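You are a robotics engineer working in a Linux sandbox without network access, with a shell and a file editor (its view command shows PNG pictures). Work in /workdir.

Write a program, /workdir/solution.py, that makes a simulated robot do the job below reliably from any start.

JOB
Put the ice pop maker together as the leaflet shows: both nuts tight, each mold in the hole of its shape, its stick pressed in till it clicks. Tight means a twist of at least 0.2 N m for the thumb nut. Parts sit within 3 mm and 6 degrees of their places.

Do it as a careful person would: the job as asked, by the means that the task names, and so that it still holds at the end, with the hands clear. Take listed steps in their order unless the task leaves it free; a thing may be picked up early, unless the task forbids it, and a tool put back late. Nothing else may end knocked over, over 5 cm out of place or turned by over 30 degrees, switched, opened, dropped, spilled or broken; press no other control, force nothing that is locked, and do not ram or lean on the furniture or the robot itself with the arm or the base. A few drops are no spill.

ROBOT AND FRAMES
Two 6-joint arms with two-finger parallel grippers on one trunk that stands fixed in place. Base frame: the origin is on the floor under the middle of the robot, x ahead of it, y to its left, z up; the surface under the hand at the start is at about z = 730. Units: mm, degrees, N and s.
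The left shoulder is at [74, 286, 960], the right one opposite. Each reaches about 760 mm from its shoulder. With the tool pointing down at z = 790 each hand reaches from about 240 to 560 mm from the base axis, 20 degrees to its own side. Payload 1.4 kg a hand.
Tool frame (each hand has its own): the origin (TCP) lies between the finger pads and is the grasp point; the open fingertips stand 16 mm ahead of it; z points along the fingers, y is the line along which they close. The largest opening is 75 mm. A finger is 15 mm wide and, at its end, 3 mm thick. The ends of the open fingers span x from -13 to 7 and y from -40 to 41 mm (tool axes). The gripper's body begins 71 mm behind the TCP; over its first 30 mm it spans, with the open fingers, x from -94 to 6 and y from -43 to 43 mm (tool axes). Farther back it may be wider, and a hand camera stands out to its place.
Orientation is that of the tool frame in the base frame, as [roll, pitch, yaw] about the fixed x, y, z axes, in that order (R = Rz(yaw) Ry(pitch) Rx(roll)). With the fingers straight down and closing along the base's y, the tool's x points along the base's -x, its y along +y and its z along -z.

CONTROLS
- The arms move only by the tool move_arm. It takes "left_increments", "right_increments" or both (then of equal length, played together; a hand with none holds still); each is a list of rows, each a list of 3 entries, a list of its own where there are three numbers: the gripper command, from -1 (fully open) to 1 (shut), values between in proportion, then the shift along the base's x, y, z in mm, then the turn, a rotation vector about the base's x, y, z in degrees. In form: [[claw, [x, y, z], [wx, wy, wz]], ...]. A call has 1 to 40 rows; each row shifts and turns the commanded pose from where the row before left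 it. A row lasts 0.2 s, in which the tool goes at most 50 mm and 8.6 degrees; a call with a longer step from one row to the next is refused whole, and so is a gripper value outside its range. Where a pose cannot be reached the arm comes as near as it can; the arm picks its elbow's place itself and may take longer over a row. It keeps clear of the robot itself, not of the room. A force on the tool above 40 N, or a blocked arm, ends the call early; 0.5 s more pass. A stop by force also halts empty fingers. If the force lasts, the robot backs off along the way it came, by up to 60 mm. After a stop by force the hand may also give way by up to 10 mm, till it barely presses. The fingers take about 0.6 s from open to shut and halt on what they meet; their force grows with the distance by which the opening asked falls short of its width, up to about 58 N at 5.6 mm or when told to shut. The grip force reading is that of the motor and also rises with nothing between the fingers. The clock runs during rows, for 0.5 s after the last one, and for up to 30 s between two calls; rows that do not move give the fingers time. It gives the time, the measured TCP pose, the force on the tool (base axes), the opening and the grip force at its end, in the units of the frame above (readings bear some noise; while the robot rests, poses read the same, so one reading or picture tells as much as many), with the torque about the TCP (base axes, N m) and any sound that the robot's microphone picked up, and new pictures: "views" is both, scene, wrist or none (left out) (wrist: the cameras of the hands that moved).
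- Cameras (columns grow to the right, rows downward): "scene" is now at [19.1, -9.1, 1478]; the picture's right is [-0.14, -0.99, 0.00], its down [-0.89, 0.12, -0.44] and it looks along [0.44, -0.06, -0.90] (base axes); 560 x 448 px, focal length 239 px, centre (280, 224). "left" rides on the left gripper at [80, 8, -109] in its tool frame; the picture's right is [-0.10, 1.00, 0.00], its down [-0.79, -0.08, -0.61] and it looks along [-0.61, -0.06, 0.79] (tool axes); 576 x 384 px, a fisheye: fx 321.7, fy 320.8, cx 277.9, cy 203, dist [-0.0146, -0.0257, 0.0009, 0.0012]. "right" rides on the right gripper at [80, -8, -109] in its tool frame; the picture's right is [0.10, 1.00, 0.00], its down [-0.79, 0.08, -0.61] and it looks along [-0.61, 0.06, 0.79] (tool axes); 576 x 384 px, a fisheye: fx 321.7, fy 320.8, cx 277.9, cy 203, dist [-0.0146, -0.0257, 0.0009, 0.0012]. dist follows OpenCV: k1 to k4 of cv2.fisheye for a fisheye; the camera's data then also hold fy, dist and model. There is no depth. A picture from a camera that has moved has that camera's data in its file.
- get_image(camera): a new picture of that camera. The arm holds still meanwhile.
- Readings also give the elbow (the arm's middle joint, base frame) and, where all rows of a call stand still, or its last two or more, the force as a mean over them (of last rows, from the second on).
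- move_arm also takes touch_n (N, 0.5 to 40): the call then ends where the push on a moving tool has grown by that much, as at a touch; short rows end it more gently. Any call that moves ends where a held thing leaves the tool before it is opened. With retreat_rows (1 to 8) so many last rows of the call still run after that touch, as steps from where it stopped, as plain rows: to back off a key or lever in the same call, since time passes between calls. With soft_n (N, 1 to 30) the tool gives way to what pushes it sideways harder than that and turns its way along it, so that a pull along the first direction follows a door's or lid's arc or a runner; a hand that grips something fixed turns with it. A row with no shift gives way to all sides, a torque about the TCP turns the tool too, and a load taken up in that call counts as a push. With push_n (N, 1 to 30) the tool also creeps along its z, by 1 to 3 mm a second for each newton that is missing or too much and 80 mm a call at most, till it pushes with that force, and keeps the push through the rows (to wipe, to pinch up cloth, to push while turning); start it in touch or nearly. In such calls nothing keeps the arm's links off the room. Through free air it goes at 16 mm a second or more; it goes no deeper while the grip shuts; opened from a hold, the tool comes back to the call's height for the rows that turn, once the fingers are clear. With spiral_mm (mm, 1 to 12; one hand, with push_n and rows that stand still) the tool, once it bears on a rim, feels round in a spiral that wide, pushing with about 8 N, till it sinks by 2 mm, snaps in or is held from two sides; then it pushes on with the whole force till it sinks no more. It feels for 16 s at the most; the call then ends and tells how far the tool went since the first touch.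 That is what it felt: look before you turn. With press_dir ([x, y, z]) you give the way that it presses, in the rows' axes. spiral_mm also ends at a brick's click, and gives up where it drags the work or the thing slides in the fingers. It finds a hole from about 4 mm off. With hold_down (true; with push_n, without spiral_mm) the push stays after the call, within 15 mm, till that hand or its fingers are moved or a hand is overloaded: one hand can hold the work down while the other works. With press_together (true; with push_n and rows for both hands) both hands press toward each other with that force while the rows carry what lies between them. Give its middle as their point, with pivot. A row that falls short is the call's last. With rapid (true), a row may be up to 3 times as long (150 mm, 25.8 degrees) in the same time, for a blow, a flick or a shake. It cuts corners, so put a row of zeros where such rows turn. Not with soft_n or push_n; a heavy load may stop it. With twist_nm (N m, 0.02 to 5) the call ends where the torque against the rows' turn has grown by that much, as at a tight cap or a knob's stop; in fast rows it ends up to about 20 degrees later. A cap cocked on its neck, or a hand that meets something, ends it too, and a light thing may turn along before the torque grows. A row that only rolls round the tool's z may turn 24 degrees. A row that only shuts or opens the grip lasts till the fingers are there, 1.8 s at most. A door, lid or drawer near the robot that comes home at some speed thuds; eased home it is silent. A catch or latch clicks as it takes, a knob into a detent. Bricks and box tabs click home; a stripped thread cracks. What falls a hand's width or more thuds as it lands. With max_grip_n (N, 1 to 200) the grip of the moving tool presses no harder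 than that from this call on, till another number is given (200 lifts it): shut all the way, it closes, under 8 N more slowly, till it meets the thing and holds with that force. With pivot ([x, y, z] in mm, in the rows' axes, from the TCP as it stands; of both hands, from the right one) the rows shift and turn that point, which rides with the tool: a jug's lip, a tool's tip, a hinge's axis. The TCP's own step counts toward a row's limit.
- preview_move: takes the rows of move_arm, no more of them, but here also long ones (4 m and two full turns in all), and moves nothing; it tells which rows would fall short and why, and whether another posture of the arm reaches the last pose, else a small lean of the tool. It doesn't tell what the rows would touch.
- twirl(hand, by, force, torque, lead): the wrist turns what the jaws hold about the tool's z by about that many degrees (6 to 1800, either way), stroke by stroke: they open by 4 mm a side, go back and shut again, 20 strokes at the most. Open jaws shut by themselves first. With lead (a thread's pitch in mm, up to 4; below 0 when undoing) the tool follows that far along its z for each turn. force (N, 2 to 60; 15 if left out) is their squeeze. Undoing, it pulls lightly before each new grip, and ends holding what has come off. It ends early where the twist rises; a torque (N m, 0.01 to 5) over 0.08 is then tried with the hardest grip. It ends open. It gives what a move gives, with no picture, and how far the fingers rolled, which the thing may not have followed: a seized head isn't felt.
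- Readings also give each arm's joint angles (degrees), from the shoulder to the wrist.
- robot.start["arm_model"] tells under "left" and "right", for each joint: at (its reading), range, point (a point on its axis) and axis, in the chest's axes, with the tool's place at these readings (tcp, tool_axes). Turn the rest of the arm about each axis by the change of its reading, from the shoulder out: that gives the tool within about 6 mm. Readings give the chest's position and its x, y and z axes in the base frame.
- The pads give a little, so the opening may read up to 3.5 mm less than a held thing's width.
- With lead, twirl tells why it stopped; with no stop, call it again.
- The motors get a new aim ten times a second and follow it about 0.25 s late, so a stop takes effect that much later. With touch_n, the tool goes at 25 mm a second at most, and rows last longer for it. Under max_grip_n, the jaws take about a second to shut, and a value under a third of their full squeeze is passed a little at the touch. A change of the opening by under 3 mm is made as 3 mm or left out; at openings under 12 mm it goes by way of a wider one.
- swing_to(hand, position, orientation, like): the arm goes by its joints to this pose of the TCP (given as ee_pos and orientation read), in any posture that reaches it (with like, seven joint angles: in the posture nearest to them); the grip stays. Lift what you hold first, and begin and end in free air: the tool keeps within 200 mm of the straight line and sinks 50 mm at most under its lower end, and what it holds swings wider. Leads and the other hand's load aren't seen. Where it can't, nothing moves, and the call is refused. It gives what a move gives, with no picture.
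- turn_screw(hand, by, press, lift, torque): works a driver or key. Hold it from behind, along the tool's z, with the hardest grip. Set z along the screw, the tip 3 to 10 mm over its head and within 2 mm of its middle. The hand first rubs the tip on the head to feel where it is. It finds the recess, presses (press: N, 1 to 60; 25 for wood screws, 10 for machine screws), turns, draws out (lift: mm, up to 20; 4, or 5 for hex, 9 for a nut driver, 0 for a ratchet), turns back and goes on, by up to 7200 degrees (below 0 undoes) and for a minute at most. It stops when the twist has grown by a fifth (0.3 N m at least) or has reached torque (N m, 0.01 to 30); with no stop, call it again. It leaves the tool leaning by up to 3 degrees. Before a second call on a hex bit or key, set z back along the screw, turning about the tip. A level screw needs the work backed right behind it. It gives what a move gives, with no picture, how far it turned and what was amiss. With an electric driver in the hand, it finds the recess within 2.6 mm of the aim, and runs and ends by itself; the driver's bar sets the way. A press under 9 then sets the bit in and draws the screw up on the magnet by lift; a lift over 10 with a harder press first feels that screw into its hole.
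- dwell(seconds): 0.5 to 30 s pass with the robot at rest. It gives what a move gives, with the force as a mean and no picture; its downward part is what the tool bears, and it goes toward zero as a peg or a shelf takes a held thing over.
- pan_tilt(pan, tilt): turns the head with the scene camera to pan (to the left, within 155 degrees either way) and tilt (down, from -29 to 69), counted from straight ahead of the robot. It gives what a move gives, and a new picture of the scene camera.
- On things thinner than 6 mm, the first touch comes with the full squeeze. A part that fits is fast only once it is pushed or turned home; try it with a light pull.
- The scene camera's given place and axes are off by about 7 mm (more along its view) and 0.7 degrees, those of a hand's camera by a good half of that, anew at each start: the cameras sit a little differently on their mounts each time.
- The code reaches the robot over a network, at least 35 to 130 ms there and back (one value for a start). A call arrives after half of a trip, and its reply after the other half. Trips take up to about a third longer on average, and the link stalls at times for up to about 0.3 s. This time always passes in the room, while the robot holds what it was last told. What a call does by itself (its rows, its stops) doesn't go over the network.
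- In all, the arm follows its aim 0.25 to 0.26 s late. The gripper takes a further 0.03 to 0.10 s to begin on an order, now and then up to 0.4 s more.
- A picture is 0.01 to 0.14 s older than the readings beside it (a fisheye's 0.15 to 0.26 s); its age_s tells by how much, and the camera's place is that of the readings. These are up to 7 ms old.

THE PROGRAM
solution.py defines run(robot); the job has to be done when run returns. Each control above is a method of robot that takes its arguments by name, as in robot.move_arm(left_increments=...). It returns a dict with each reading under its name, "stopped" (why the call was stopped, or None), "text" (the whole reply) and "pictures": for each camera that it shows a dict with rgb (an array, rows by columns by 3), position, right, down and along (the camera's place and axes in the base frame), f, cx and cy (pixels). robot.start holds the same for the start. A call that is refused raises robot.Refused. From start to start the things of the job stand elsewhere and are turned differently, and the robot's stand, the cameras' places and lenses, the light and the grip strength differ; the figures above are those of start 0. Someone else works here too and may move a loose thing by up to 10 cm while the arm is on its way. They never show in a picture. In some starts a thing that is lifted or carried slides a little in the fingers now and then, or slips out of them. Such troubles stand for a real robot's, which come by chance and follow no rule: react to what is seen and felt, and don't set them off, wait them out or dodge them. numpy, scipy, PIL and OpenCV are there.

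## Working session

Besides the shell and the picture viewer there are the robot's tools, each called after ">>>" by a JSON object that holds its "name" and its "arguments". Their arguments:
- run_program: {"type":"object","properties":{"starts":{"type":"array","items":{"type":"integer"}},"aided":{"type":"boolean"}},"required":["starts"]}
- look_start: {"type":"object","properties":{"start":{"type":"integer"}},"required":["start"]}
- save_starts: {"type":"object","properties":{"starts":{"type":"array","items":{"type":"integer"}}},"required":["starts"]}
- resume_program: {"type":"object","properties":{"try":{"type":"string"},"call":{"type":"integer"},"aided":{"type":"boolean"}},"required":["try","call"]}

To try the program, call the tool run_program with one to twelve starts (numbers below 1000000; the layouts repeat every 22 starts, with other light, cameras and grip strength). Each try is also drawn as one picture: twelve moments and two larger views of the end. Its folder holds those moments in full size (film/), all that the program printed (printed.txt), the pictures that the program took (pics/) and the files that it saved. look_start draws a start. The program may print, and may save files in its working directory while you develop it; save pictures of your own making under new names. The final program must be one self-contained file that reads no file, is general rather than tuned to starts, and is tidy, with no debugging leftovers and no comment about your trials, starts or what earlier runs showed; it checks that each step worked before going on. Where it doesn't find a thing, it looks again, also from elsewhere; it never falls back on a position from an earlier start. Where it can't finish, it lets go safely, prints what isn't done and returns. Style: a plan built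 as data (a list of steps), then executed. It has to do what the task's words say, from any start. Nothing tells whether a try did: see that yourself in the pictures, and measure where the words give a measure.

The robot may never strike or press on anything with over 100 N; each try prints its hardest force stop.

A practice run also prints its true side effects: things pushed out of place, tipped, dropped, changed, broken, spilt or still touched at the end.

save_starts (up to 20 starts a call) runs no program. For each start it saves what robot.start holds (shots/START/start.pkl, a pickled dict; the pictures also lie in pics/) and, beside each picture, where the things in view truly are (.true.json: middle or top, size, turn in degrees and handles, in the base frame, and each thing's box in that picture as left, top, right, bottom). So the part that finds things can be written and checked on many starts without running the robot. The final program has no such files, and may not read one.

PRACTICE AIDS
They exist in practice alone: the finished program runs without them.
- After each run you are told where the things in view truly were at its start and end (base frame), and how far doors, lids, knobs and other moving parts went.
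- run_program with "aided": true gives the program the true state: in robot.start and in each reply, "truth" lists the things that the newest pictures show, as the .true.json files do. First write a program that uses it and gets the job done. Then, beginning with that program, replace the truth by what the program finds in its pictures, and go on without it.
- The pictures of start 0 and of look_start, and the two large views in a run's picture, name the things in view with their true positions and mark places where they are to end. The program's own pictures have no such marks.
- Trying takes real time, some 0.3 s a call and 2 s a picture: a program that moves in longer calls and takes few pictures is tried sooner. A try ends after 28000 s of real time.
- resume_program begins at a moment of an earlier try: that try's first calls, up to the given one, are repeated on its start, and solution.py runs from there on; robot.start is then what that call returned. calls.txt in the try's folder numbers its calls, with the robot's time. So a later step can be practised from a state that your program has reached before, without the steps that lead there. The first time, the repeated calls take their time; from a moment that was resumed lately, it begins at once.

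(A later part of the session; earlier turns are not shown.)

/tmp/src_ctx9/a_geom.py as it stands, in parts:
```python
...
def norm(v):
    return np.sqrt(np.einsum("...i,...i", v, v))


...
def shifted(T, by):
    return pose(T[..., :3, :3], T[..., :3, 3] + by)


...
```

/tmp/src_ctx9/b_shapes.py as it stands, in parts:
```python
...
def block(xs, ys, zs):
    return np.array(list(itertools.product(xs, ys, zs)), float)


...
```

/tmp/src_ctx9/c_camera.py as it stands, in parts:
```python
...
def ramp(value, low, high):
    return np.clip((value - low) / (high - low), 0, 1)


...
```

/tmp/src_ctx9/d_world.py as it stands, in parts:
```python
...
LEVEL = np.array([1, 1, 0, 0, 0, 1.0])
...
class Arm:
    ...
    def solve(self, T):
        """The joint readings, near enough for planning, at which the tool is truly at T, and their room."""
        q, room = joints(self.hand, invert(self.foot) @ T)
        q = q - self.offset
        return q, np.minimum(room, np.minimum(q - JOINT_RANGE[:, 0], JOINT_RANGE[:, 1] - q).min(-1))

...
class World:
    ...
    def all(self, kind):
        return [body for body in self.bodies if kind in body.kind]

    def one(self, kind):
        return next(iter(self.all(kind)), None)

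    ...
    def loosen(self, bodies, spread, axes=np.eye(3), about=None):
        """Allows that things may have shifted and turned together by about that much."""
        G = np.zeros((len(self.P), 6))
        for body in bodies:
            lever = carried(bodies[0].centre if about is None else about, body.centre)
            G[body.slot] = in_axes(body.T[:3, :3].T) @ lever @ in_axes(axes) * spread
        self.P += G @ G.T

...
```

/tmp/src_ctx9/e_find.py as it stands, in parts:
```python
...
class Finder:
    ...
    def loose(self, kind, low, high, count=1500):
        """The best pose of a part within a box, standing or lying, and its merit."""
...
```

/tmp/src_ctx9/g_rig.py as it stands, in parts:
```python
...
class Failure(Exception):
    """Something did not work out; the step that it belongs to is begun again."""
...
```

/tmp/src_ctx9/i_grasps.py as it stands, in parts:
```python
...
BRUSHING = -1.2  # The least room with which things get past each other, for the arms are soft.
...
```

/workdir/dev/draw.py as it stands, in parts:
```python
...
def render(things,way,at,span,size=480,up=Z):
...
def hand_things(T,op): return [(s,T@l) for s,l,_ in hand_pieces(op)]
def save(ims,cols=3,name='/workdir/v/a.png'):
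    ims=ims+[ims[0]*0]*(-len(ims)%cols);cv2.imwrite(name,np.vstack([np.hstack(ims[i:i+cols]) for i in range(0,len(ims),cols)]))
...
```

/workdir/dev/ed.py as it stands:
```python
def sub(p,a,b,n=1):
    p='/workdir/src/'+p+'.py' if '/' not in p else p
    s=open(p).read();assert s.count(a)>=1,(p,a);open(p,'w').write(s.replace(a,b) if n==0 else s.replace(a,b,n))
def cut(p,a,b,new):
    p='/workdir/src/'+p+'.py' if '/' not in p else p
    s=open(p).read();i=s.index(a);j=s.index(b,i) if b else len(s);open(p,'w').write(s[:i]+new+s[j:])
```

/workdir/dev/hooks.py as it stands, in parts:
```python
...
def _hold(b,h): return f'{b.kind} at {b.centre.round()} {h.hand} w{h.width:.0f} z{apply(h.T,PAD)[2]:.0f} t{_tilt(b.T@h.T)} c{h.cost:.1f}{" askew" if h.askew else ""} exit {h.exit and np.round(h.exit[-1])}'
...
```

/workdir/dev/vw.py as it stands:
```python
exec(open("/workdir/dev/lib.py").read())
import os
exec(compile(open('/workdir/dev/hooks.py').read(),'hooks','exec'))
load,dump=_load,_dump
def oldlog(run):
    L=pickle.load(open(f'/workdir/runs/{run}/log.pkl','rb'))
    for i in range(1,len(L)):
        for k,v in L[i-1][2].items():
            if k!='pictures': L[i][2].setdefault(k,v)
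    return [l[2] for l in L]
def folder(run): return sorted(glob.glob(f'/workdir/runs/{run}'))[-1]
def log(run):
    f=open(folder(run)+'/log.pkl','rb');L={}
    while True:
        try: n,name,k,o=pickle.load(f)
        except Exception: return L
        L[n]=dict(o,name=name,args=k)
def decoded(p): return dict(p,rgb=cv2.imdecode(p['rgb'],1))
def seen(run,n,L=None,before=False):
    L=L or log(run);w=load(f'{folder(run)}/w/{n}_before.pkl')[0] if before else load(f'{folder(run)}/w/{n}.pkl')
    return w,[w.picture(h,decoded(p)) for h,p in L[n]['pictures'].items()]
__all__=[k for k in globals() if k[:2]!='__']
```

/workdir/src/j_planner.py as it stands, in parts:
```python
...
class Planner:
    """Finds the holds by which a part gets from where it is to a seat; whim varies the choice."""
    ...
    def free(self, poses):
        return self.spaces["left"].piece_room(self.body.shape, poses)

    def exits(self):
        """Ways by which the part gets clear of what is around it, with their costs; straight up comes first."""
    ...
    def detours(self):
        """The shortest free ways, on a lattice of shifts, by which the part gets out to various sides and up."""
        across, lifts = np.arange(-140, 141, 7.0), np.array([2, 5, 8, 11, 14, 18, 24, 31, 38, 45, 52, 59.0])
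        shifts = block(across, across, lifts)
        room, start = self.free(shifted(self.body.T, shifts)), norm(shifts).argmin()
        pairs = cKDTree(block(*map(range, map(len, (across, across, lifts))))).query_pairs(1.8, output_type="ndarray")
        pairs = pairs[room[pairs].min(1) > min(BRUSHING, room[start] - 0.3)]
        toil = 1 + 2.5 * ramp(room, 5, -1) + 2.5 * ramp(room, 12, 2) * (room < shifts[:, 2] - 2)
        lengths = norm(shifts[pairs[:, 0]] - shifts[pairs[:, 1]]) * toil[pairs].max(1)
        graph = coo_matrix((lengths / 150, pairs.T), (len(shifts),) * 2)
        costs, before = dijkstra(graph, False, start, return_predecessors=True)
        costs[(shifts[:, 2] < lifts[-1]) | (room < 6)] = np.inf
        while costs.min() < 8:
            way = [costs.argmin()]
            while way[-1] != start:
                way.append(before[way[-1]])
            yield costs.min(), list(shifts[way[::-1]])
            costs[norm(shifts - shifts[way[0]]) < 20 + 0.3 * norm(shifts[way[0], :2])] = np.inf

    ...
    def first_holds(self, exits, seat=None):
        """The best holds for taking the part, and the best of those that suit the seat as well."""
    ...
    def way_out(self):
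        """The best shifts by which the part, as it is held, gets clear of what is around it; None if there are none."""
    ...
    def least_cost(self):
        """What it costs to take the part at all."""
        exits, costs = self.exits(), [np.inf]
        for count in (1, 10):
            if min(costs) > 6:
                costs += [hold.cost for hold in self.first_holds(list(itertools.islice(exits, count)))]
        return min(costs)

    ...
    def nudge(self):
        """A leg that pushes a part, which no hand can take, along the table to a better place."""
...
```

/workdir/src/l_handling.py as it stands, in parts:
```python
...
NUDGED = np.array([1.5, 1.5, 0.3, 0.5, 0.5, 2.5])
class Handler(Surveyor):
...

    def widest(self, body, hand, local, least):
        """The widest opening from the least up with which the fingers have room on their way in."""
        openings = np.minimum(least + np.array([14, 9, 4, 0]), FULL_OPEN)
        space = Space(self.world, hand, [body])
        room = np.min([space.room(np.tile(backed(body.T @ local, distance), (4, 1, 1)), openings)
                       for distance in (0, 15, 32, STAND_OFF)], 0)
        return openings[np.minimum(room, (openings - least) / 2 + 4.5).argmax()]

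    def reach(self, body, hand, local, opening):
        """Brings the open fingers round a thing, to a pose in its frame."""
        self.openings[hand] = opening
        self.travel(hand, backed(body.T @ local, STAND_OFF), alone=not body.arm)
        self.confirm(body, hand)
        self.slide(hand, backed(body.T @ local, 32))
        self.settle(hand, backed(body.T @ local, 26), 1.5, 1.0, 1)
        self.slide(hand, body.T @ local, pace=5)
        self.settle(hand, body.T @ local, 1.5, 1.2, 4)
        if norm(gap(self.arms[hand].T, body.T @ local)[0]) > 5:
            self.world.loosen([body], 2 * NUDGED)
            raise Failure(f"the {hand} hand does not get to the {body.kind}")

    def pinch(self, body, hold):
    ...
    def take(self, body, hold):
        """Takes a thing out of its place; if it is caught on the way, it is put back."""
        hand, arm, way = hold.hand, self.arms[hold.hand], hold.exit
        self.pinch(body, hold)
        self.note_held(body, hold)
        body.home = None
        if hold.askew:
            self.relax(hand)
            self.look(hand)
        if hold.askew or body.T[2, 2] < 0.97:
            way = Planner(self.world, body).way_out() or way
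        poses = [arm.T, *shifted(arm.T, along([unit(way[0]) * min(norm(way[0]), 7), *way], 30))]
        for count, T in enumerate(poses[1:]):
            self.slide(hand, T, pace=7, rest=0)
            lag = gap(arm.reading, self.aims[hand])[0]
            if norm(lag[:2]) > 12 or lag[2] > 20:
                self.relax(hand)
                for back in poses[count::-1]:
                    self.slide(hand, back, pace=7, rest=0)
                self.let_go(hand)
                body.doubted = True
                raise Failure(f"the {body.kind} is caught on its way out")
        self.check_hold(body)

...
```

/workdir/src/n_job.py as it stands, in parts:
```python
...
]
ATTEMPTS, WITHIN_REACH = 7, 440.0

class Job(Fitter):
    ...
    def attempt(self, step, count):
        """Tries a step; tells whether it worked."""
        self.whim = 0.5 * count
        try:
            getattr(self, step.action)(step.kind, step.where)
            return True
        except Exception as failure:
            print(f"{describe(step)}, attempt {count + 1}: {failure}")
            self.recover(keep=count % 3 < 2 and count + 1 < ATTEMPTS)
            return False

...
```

View /workdir/v/a.png

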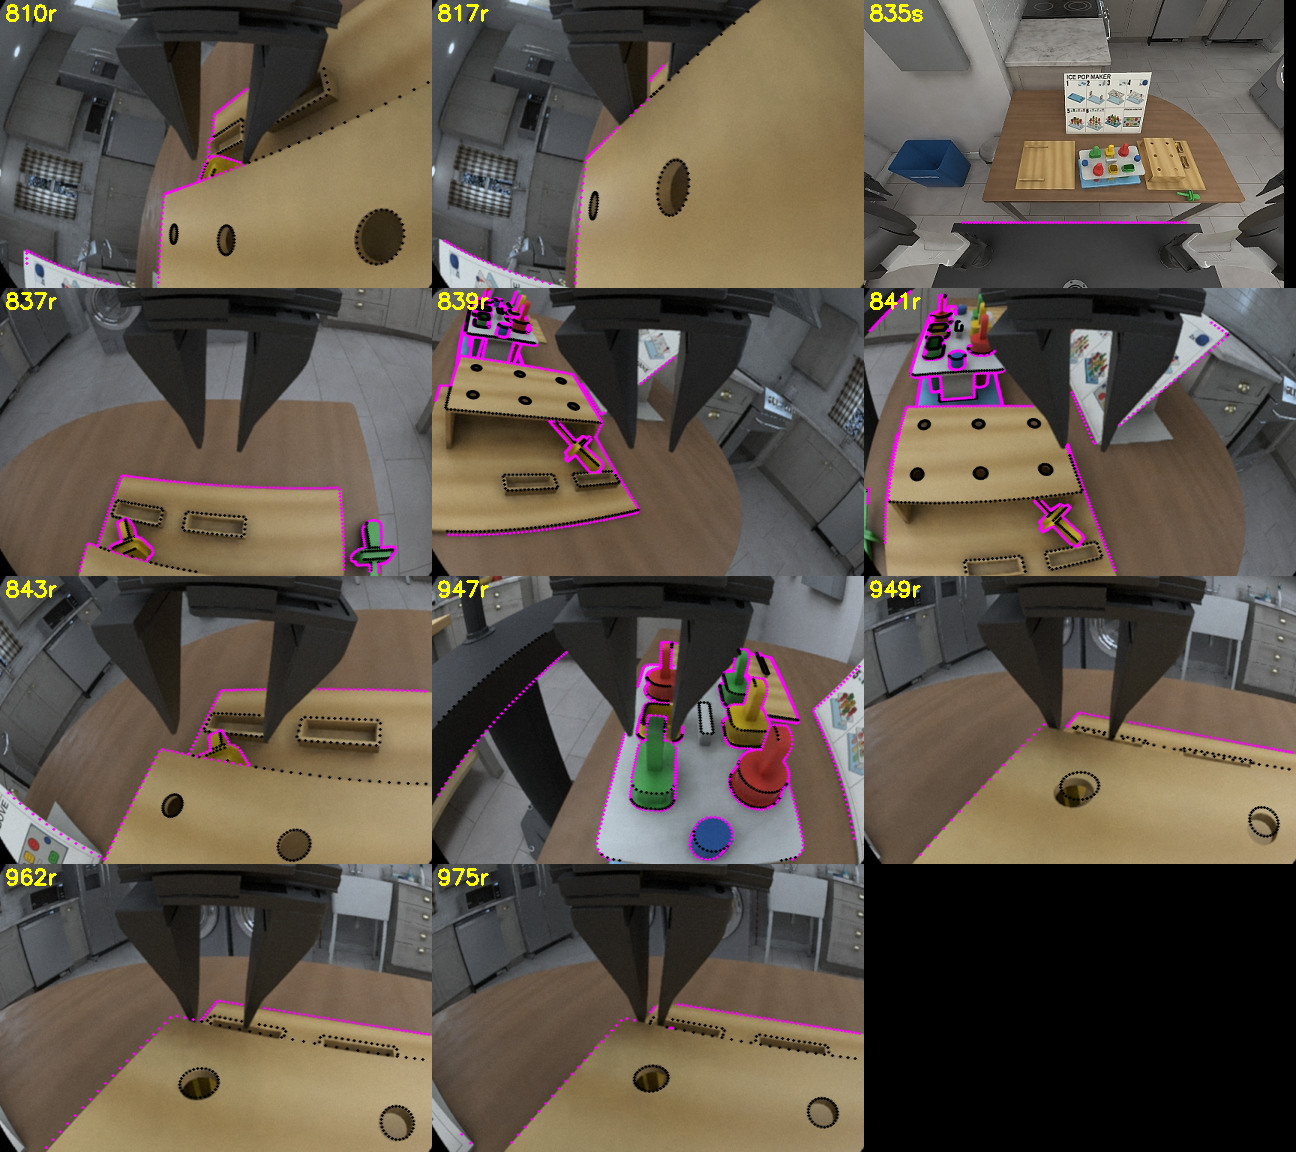

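```bash
cd /workdir/dev; cat > /tmp/e3.py <<'EOF'
from ed import *
sub('j_planner','''        across, lifts = np.arange(-140, 141, 7.0), np.array([2, 5, 8, 11, 14, 18, 24, 31, 38, 45, 52, 59.0])
        shifts = block(across, across, lifts)
        room, start = self.free(shifted(self.body.T, shifts)), norm(shifts).argmin()
''','''        across, lifts = np.arange(-154, 155, 7.0), np.array([-4, 1, 5, 8, 11, 14, 18, 24, 31, 38, 45, 52, 59.0])
        shifts, arm = block(across, across, lifts), self.body.arm
        room, start = self.free(shifted(self.body.T, shifts)), norm(shifts).argmin()
        if arm:
            i = np.flatnonzero(room > min(BRUSHING, room[start]) - 1)
            room[i] = np.minimum(room[i], self.spaces[arm.hand].room(shifted(arm.T, shifts[i])))
''')
sub('l_handling','''            self.world.loosen([body], 2 * NUDGED)
            raise Failure(f"the {hand} hand does not get to the {body.kind}")''','''            self.disturb(body)
            raise Failure(f"the {hand} hand does not get to the {body.kind}")''')
sub('l_handling','''            self.world.loosen([body], 2 * NUDGED)
            body.doubted = opening < 0.8 and not body.arm
''','''            self.disturb(body)
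''')
sub('l_handling','''                body.doubted = True
                raise Failure(f"the {body.kind} is caught''','''                self.disturb(body)
                raise Failure(f"the {body.kind} is caught''')
sub('l_handling','''    def widest(self,''','''    def disturb(self, body):
        """Takes in that the fingers may have shifted a thing, which is then looked for anew if it lies loose."""
        self.world.loosen([body], 2 * NUDGED)
        if not body.arm and not body.home:
            body.doubted = True
            self.world.loosen([self.world.one("rack")], NUDGED * LEVEL)

    def widest(self,''')
sub('n_job','ATTEMPTS, WITHIN_REACH = 7,','ATTEMPTS, WITHIN_REACH = 12,')
sub('n_job','self.whim = 0.5 * count','self.whim = min(0.5 * count, 3)')
EOF
PYTHONPATH=. python3 /tmp/e3.py; grep -n 'CHANCE =\|^LEVEL' ../src/*.py; cat x23.py; cat > t75.py <<'EOF'
from draw import *
w=load('/workdir/runs/030_start16/w/817.pkl');b=w.arms['right'].load
t=time.time();p=Planner(w,b)
for c,way in itertools.islice(p.exits(),6):
    P=shifted(w.arms['right'].T,np.array(way))
    print(round(c,1),len(way),np.array(way)[::2].astype(int).tolist(),'\n    hand',p.spaces['right'].room(P)[::2].round(),'part',p.free(shifted(b.T,np.array(way)))[::2].round(),'slack',w.arms['right'].solve(P)[1].min().round())
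print(time.time()-t, p.way_out()[-1])
job=load('/workdir/runs/030_start16/w/job808.pkl');w=job.world;b=[s for s in w.all('square stick') if not s.home][0];r=w.one('rack')
for dx in (0,-45,-45):
    print(dx,Planner(w,b).least_cost());b.T=shifted(b.T,-45*X);r.T=shifted(r.T,-45*X)
EOF
python3 t75.py
```

```text
../src/d_world.py:3:LEVEL = np.array([1, 1, 0, 0, 0, 1.0])
../src/e_find.py:3:CHANCE = np.random.default_rng(0)
@guarded
def run(robot):
    carry_on(resumed(robot,'021_start0',617))
1.8 12 [[0, 0, 1], [-7, -7, 8], [-7, -7, 14], [-7, -21, 24], [-7, -21, 38], [-7, -21, 52]] 
    hand [ 1.  4.  3. 13. 13. 16.] part [-2. -2. -2.  7. 14. 15.] slack 39.0
1.8 12 [[0, 0, 1], [7, -7, 8], [7, -14, 14], [7, -21, 24], [7, -21, 38], [14, -21, 52]] 
    hand [ 1.  4.  7. 12. 13. 16.] part [-2. -2. -1.  7. 13. 12.] slack 40.0
1.8 12 [[0, 0, 1], [-7, -7, 8], [-7, -7, 14], [-7, -21, 24], [-7, -28, 38], [-7, -42, 52]] 
    hand [ 1.  4.  3. 13. 18. 27.] part [-2. -2. -2.  7. 17. 29.] slack 38.0
1.9 12 [[0, 0, 1], [-7, -7, 8], [-7, -7, 14], [-7, -21, 24], [-14, -28, 38], [-28, -28, 52]] 
    hand [ 1.  4.  3. 13. 18. 17.] part [-2. -2. -2.  7. 16. 21.] slack 37.0
1.9 12 [[0, 0, 1], [7, -7, 8], [7, -14, 14], [7, -21, 24], [14, -28, 38], [28, -42, 52]] 
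    hand [ 1.  4.  7. 12. 17. 27.] part [-2. -2. -1.  7. 18. 30.] slack 40.0
2.0 13 [[0, 0, 1], [-7, -7, 8], [-7, -7, 14], [-7, -21, 24], [-14, -35, 31], [-28, -49, 45], [-42, -63, 59]] 
    hand [ 1.  4.  3. 13. 23. 27. 27.] part [-2. -2. -2.  7. 16. 27. 30.] slack 35.0
  [0] way_out (12, array([ -7., -21.,  59.]))
8.715183734893799 [ -7. -21.  59.]
0 10.085367350446395
-45 8.436010166523245
-45 6.186378543982768
```

```bash
cd /workdir/dev; cat > t76.py <<'EOF'
from draw import *
w=load('/workdir/runs/030_start16/w/817.pkl');a=w.arms['right'];b=a.load
w0=load('/workdir/runs/030_start16/w/810.pkl');b0=[s for s in w0.all('square stick') if not s.home][0]
ims=[]
for th in ([(w.one('rack').shape,w.one('rack').T),(b.shape,b.T)]+hand_things(a.T,a.opening),[(w0.one('rack').shape,w0.one('rack').T),(b0.shape,b0.T)]):
    for way in (-X-.15*Z+.05*Y,Y-.2*Z,-Z): ims.append(render(th,way,b.centre-15*X,220,size=400))
save(ims,3)
EOF
python3 t76.py
```

```text
(no output)
```

View /workdir/v/a.png

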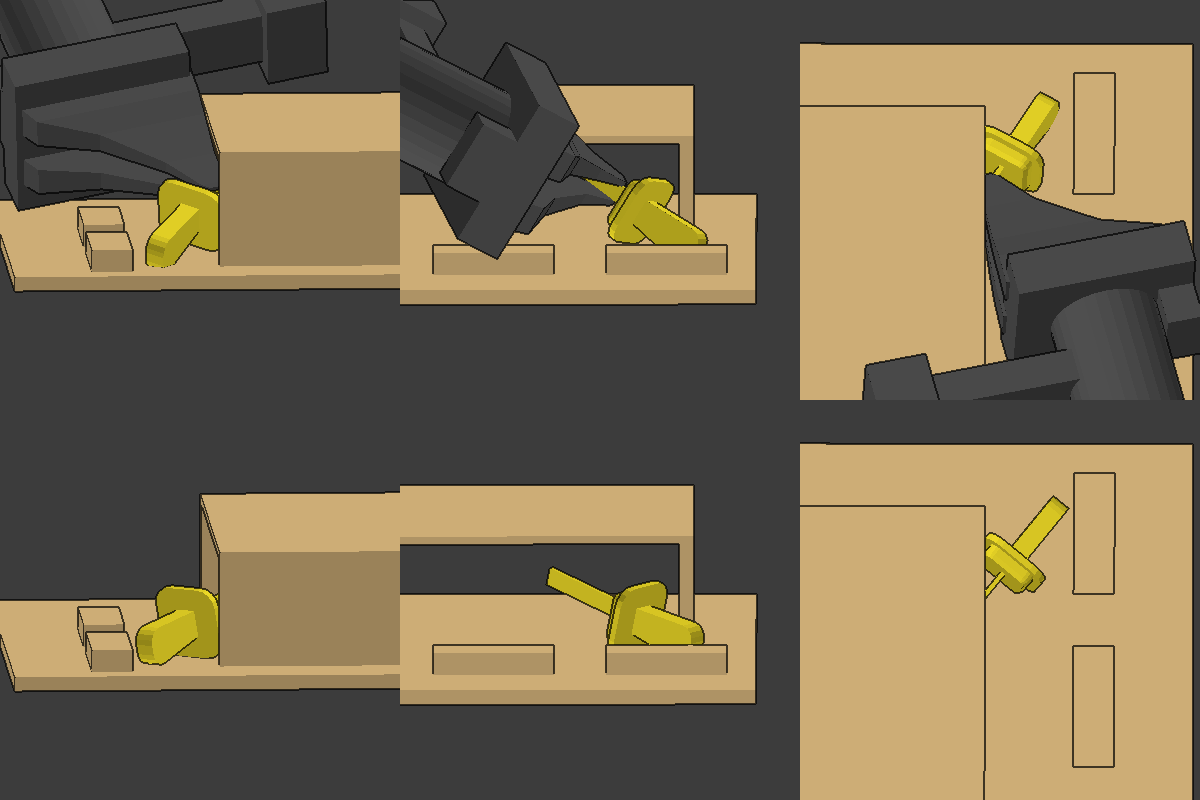

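```bash
cd /workdir/dev; cat > /tmp/e4.py <<'EOF'
from ed import *
sub('j_planner','''        toil = 1 + 2.5 * ramp(room, 5, -1) + 2.5 * ramp(room, 12, 2) * (room < shifts[:, 2] - 2)
''','''        toil = 1 + 2.5 * ramp(room, 5, -1) + 2.5 * ramp(room, 12, 2) * (room < shifts[:, 2] - 2) + 25 * ramp(room, 0.5, -2)
''')
sub('j_planner','''toil[pairs].max(1)''','''toil[pairs].mean(1)''')
sub('j_planner','''np.array([-4, 1, 5, 8, 11, 14,''','''np.array([-7, -3, 1, 5, 8, 11, 14,''')
sub('j_planner','''        while costs.min() < 8:''','''        while costs.min() < 10:''')
EOF
PYTHONPATH=. python3 /tmp/e4.py; python3 t75.py
```

```text
4.0 16 [[0, 0, 1], [7, -7, 5], [21, -7, 5], [35, -14, 8], [35, -28, 14], [35, -28, 24], [35, -28, 38], [35, -28, 52]] 
    hand [ 1.  6.  5.  7. 17. 19. 17. 19.] part [-2.  0.  0.  1.  4.  9. 18. 20.] slack 41.0
4.1 16 [[0, 0, 1], [7, -7, 5], [21, -7, 5], [35, -14, 8], [42, -28, 14], [42, -28, 24], [49, -28, 38], [63, -28, 52]] 
    hand [ 1.  6.  5.  7. 18. 17. 19. 21.] part [-2.  0.  0.  1.  7.  9. 17. 24.] slack 41.0
4.1 16 [[0, 0, 1], [7, -7, 5], [21, -7, 5], [35, -14, 8], [35, -28, 14], [35, -35, 24], [35, -42, 38], [35, -56, 52]] 
    hand [ 1.  6.  5.  7. 17. 23. 27. 27.] part [-2.  0.  0.  1.  4. 11. 23. 30.] slack 39.0
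4.1 16 [[0, 0, 1], [7, -7, 5], [21, -7, 5], [35, -14, 8], [35, -28, 14], [35, -28, 24], [21, -28, 38], [7, -28, 52]] 
    hand [ 1.  6.  5.  7. 17. 19. 18. 18.] part [-2.  0.  0.  1.  4.  9. 18. 19.] slack 39.0
4.2 17 [[0, 0, 1], [7, -7, 5], [21, -7, 5], [35, -14, 8], [35, -28, 14], [35, -28, 24], [21, -28, 31], [7, -42, 45], [-7, -56, 59]] 
    hand [ 1.  6.  5.  7. 17. 19. 19. 27. 27.] part [-2.  0.  0.  1.  4.  9. 14. 26. 30.] slack 37.0
4.2 16 [[0, 0, 1], [7, -7, 5], [21, -7, 5], [35, -14, 8], [42, -28, 14], [49, -35, 24], [63, -49, 38], [77, -63, 52]] 
    hand [ 1.  6.  5.  7. 18. 24. 27. 27.] part [-2.  0.  0.  1.  7. 13. 28. 30.] slack 31.0
  [0] way_out (16, array([ 35., -28.,  59.]))
7.698717355728149 [ 35. -28.  59.]
0 inf
-45 10.01869642614462
-45 6.515074504296303
```

```bash
cd /workdir/dev; cat > t77.py <<'EOF'
from draw import *
job=load('/workdir/runs/030_start16/w/job808.pkl');w=job.world;b=[s for s in w.all('square stick') if not s.home][0];r=w.one('rack')
p=Planner(w,b);ex=list(itertools.islice(p.exits(),10))
for c,way in ex[:10:2]: print(round(c,1),np.array(way)[::2].astype(int).tolist(),p.free(shifted(b.T,np.array(way)))[::2].round())
for k in range(3):
    t=time.time();hs=Planner(w,b).first_holds(ex);print([_hold(b,h)[34:] for h in sorted(hs,key=lambda h:h.cost)[:3]],round(time.time()-t))
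n=Planner(w,b).nudge();print(n and (n.cost,_hold(b,n.hold)))
EOF
sed -i 's/^from draw import \*/from draw import *\nfrom vw import _hold/' t77.py; python3 t77.py
```

```text
1.4 [[0, 0, 1], [0, 7, 8], [0, -7, 14], [0, -21, 14], [0, -35, 24], [0, -42, 38], [0, -42, 52]] [ 2.  7.  3.  3. 10. 11. 20.]
1.5 [[0, 0, 1], [0, 7, 8], [0, -7, 14], [0, -21, 14], [0, -35, 24], [14, -42, 38], [28, -42, 52]] [ 2.  7.  3.  3. 10. 14. 20.]
1.6 [[0, 0, 1], [0, 7, 8], [0, -7, 14], [0, -21, 14], [0, -35, 24], [-7, -42, 38], [-14, -28, 52], [-21, -14, 59]] [ 2.  7.  3.  3. 10. 14. 16. 10.]
1.6 [[0, 0, 1], [-14, 7, 5], [-28, 7, 5], [-42, 7, 5], [-56, 0, 8], [-56, -14, 11], [-56, -28, 18], [-63, -42, 31], [-77, -42, 45], [-91, -42, 52]] [ 2.  6.  6.  6.  9.  4.  6. 12. 16. 20.]
1.6 [[0, 0, 1], [-14, 7, 5], [-28, 7, 5], [-42, 7, 5], [-56, 0, 8], [-56, -14, 11], [-56, -28, 18], [-56, -42, 31], [-56, -56, 31], [-56, -70, 45], [-63, -84, 59]] [ 2.  6.  6.  6.  9.  4.  6. 14. 16. 29. 30.]
['] right w11 z100 t30 c13.9 askew exit [-56. -42.  59.]'] 4
['] right w11 z100 t30 c14.4 askew exit [-56. -42.  59.]'] 4
['] right w11 z100 t30 c15.0 askew exit [-56. -42.  59.]'] 4
(np.float64(29.827414094851882), 'square stick at [ 559. -502.  761.] right w6 z76 t57 c2.3 exit [-15.  26.   0.]')
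```

```bash
cd /workdir; wc -l src/*.py; diff -r src /tmp/src_ctx9 | wc -l
```

```text
   156 src/a_geom.py
   147 src/b_shapes.py
   101 src/b_things.py
   174 src/c_camera.py
   437 src/d_world.py
   184 src/e_find.py
   126 src/f_space.py
   201 src/g_rig.py
   157 src/h_survey.py
   117 src/i_grasps.py
   351 src/j_planner.py
    79 src/k_seats.py
   230 src/l_handling.py
   236 src/m_fitting.py
   194 src/n_job.py
     8 src/o_run.py
  2898 total
152
```

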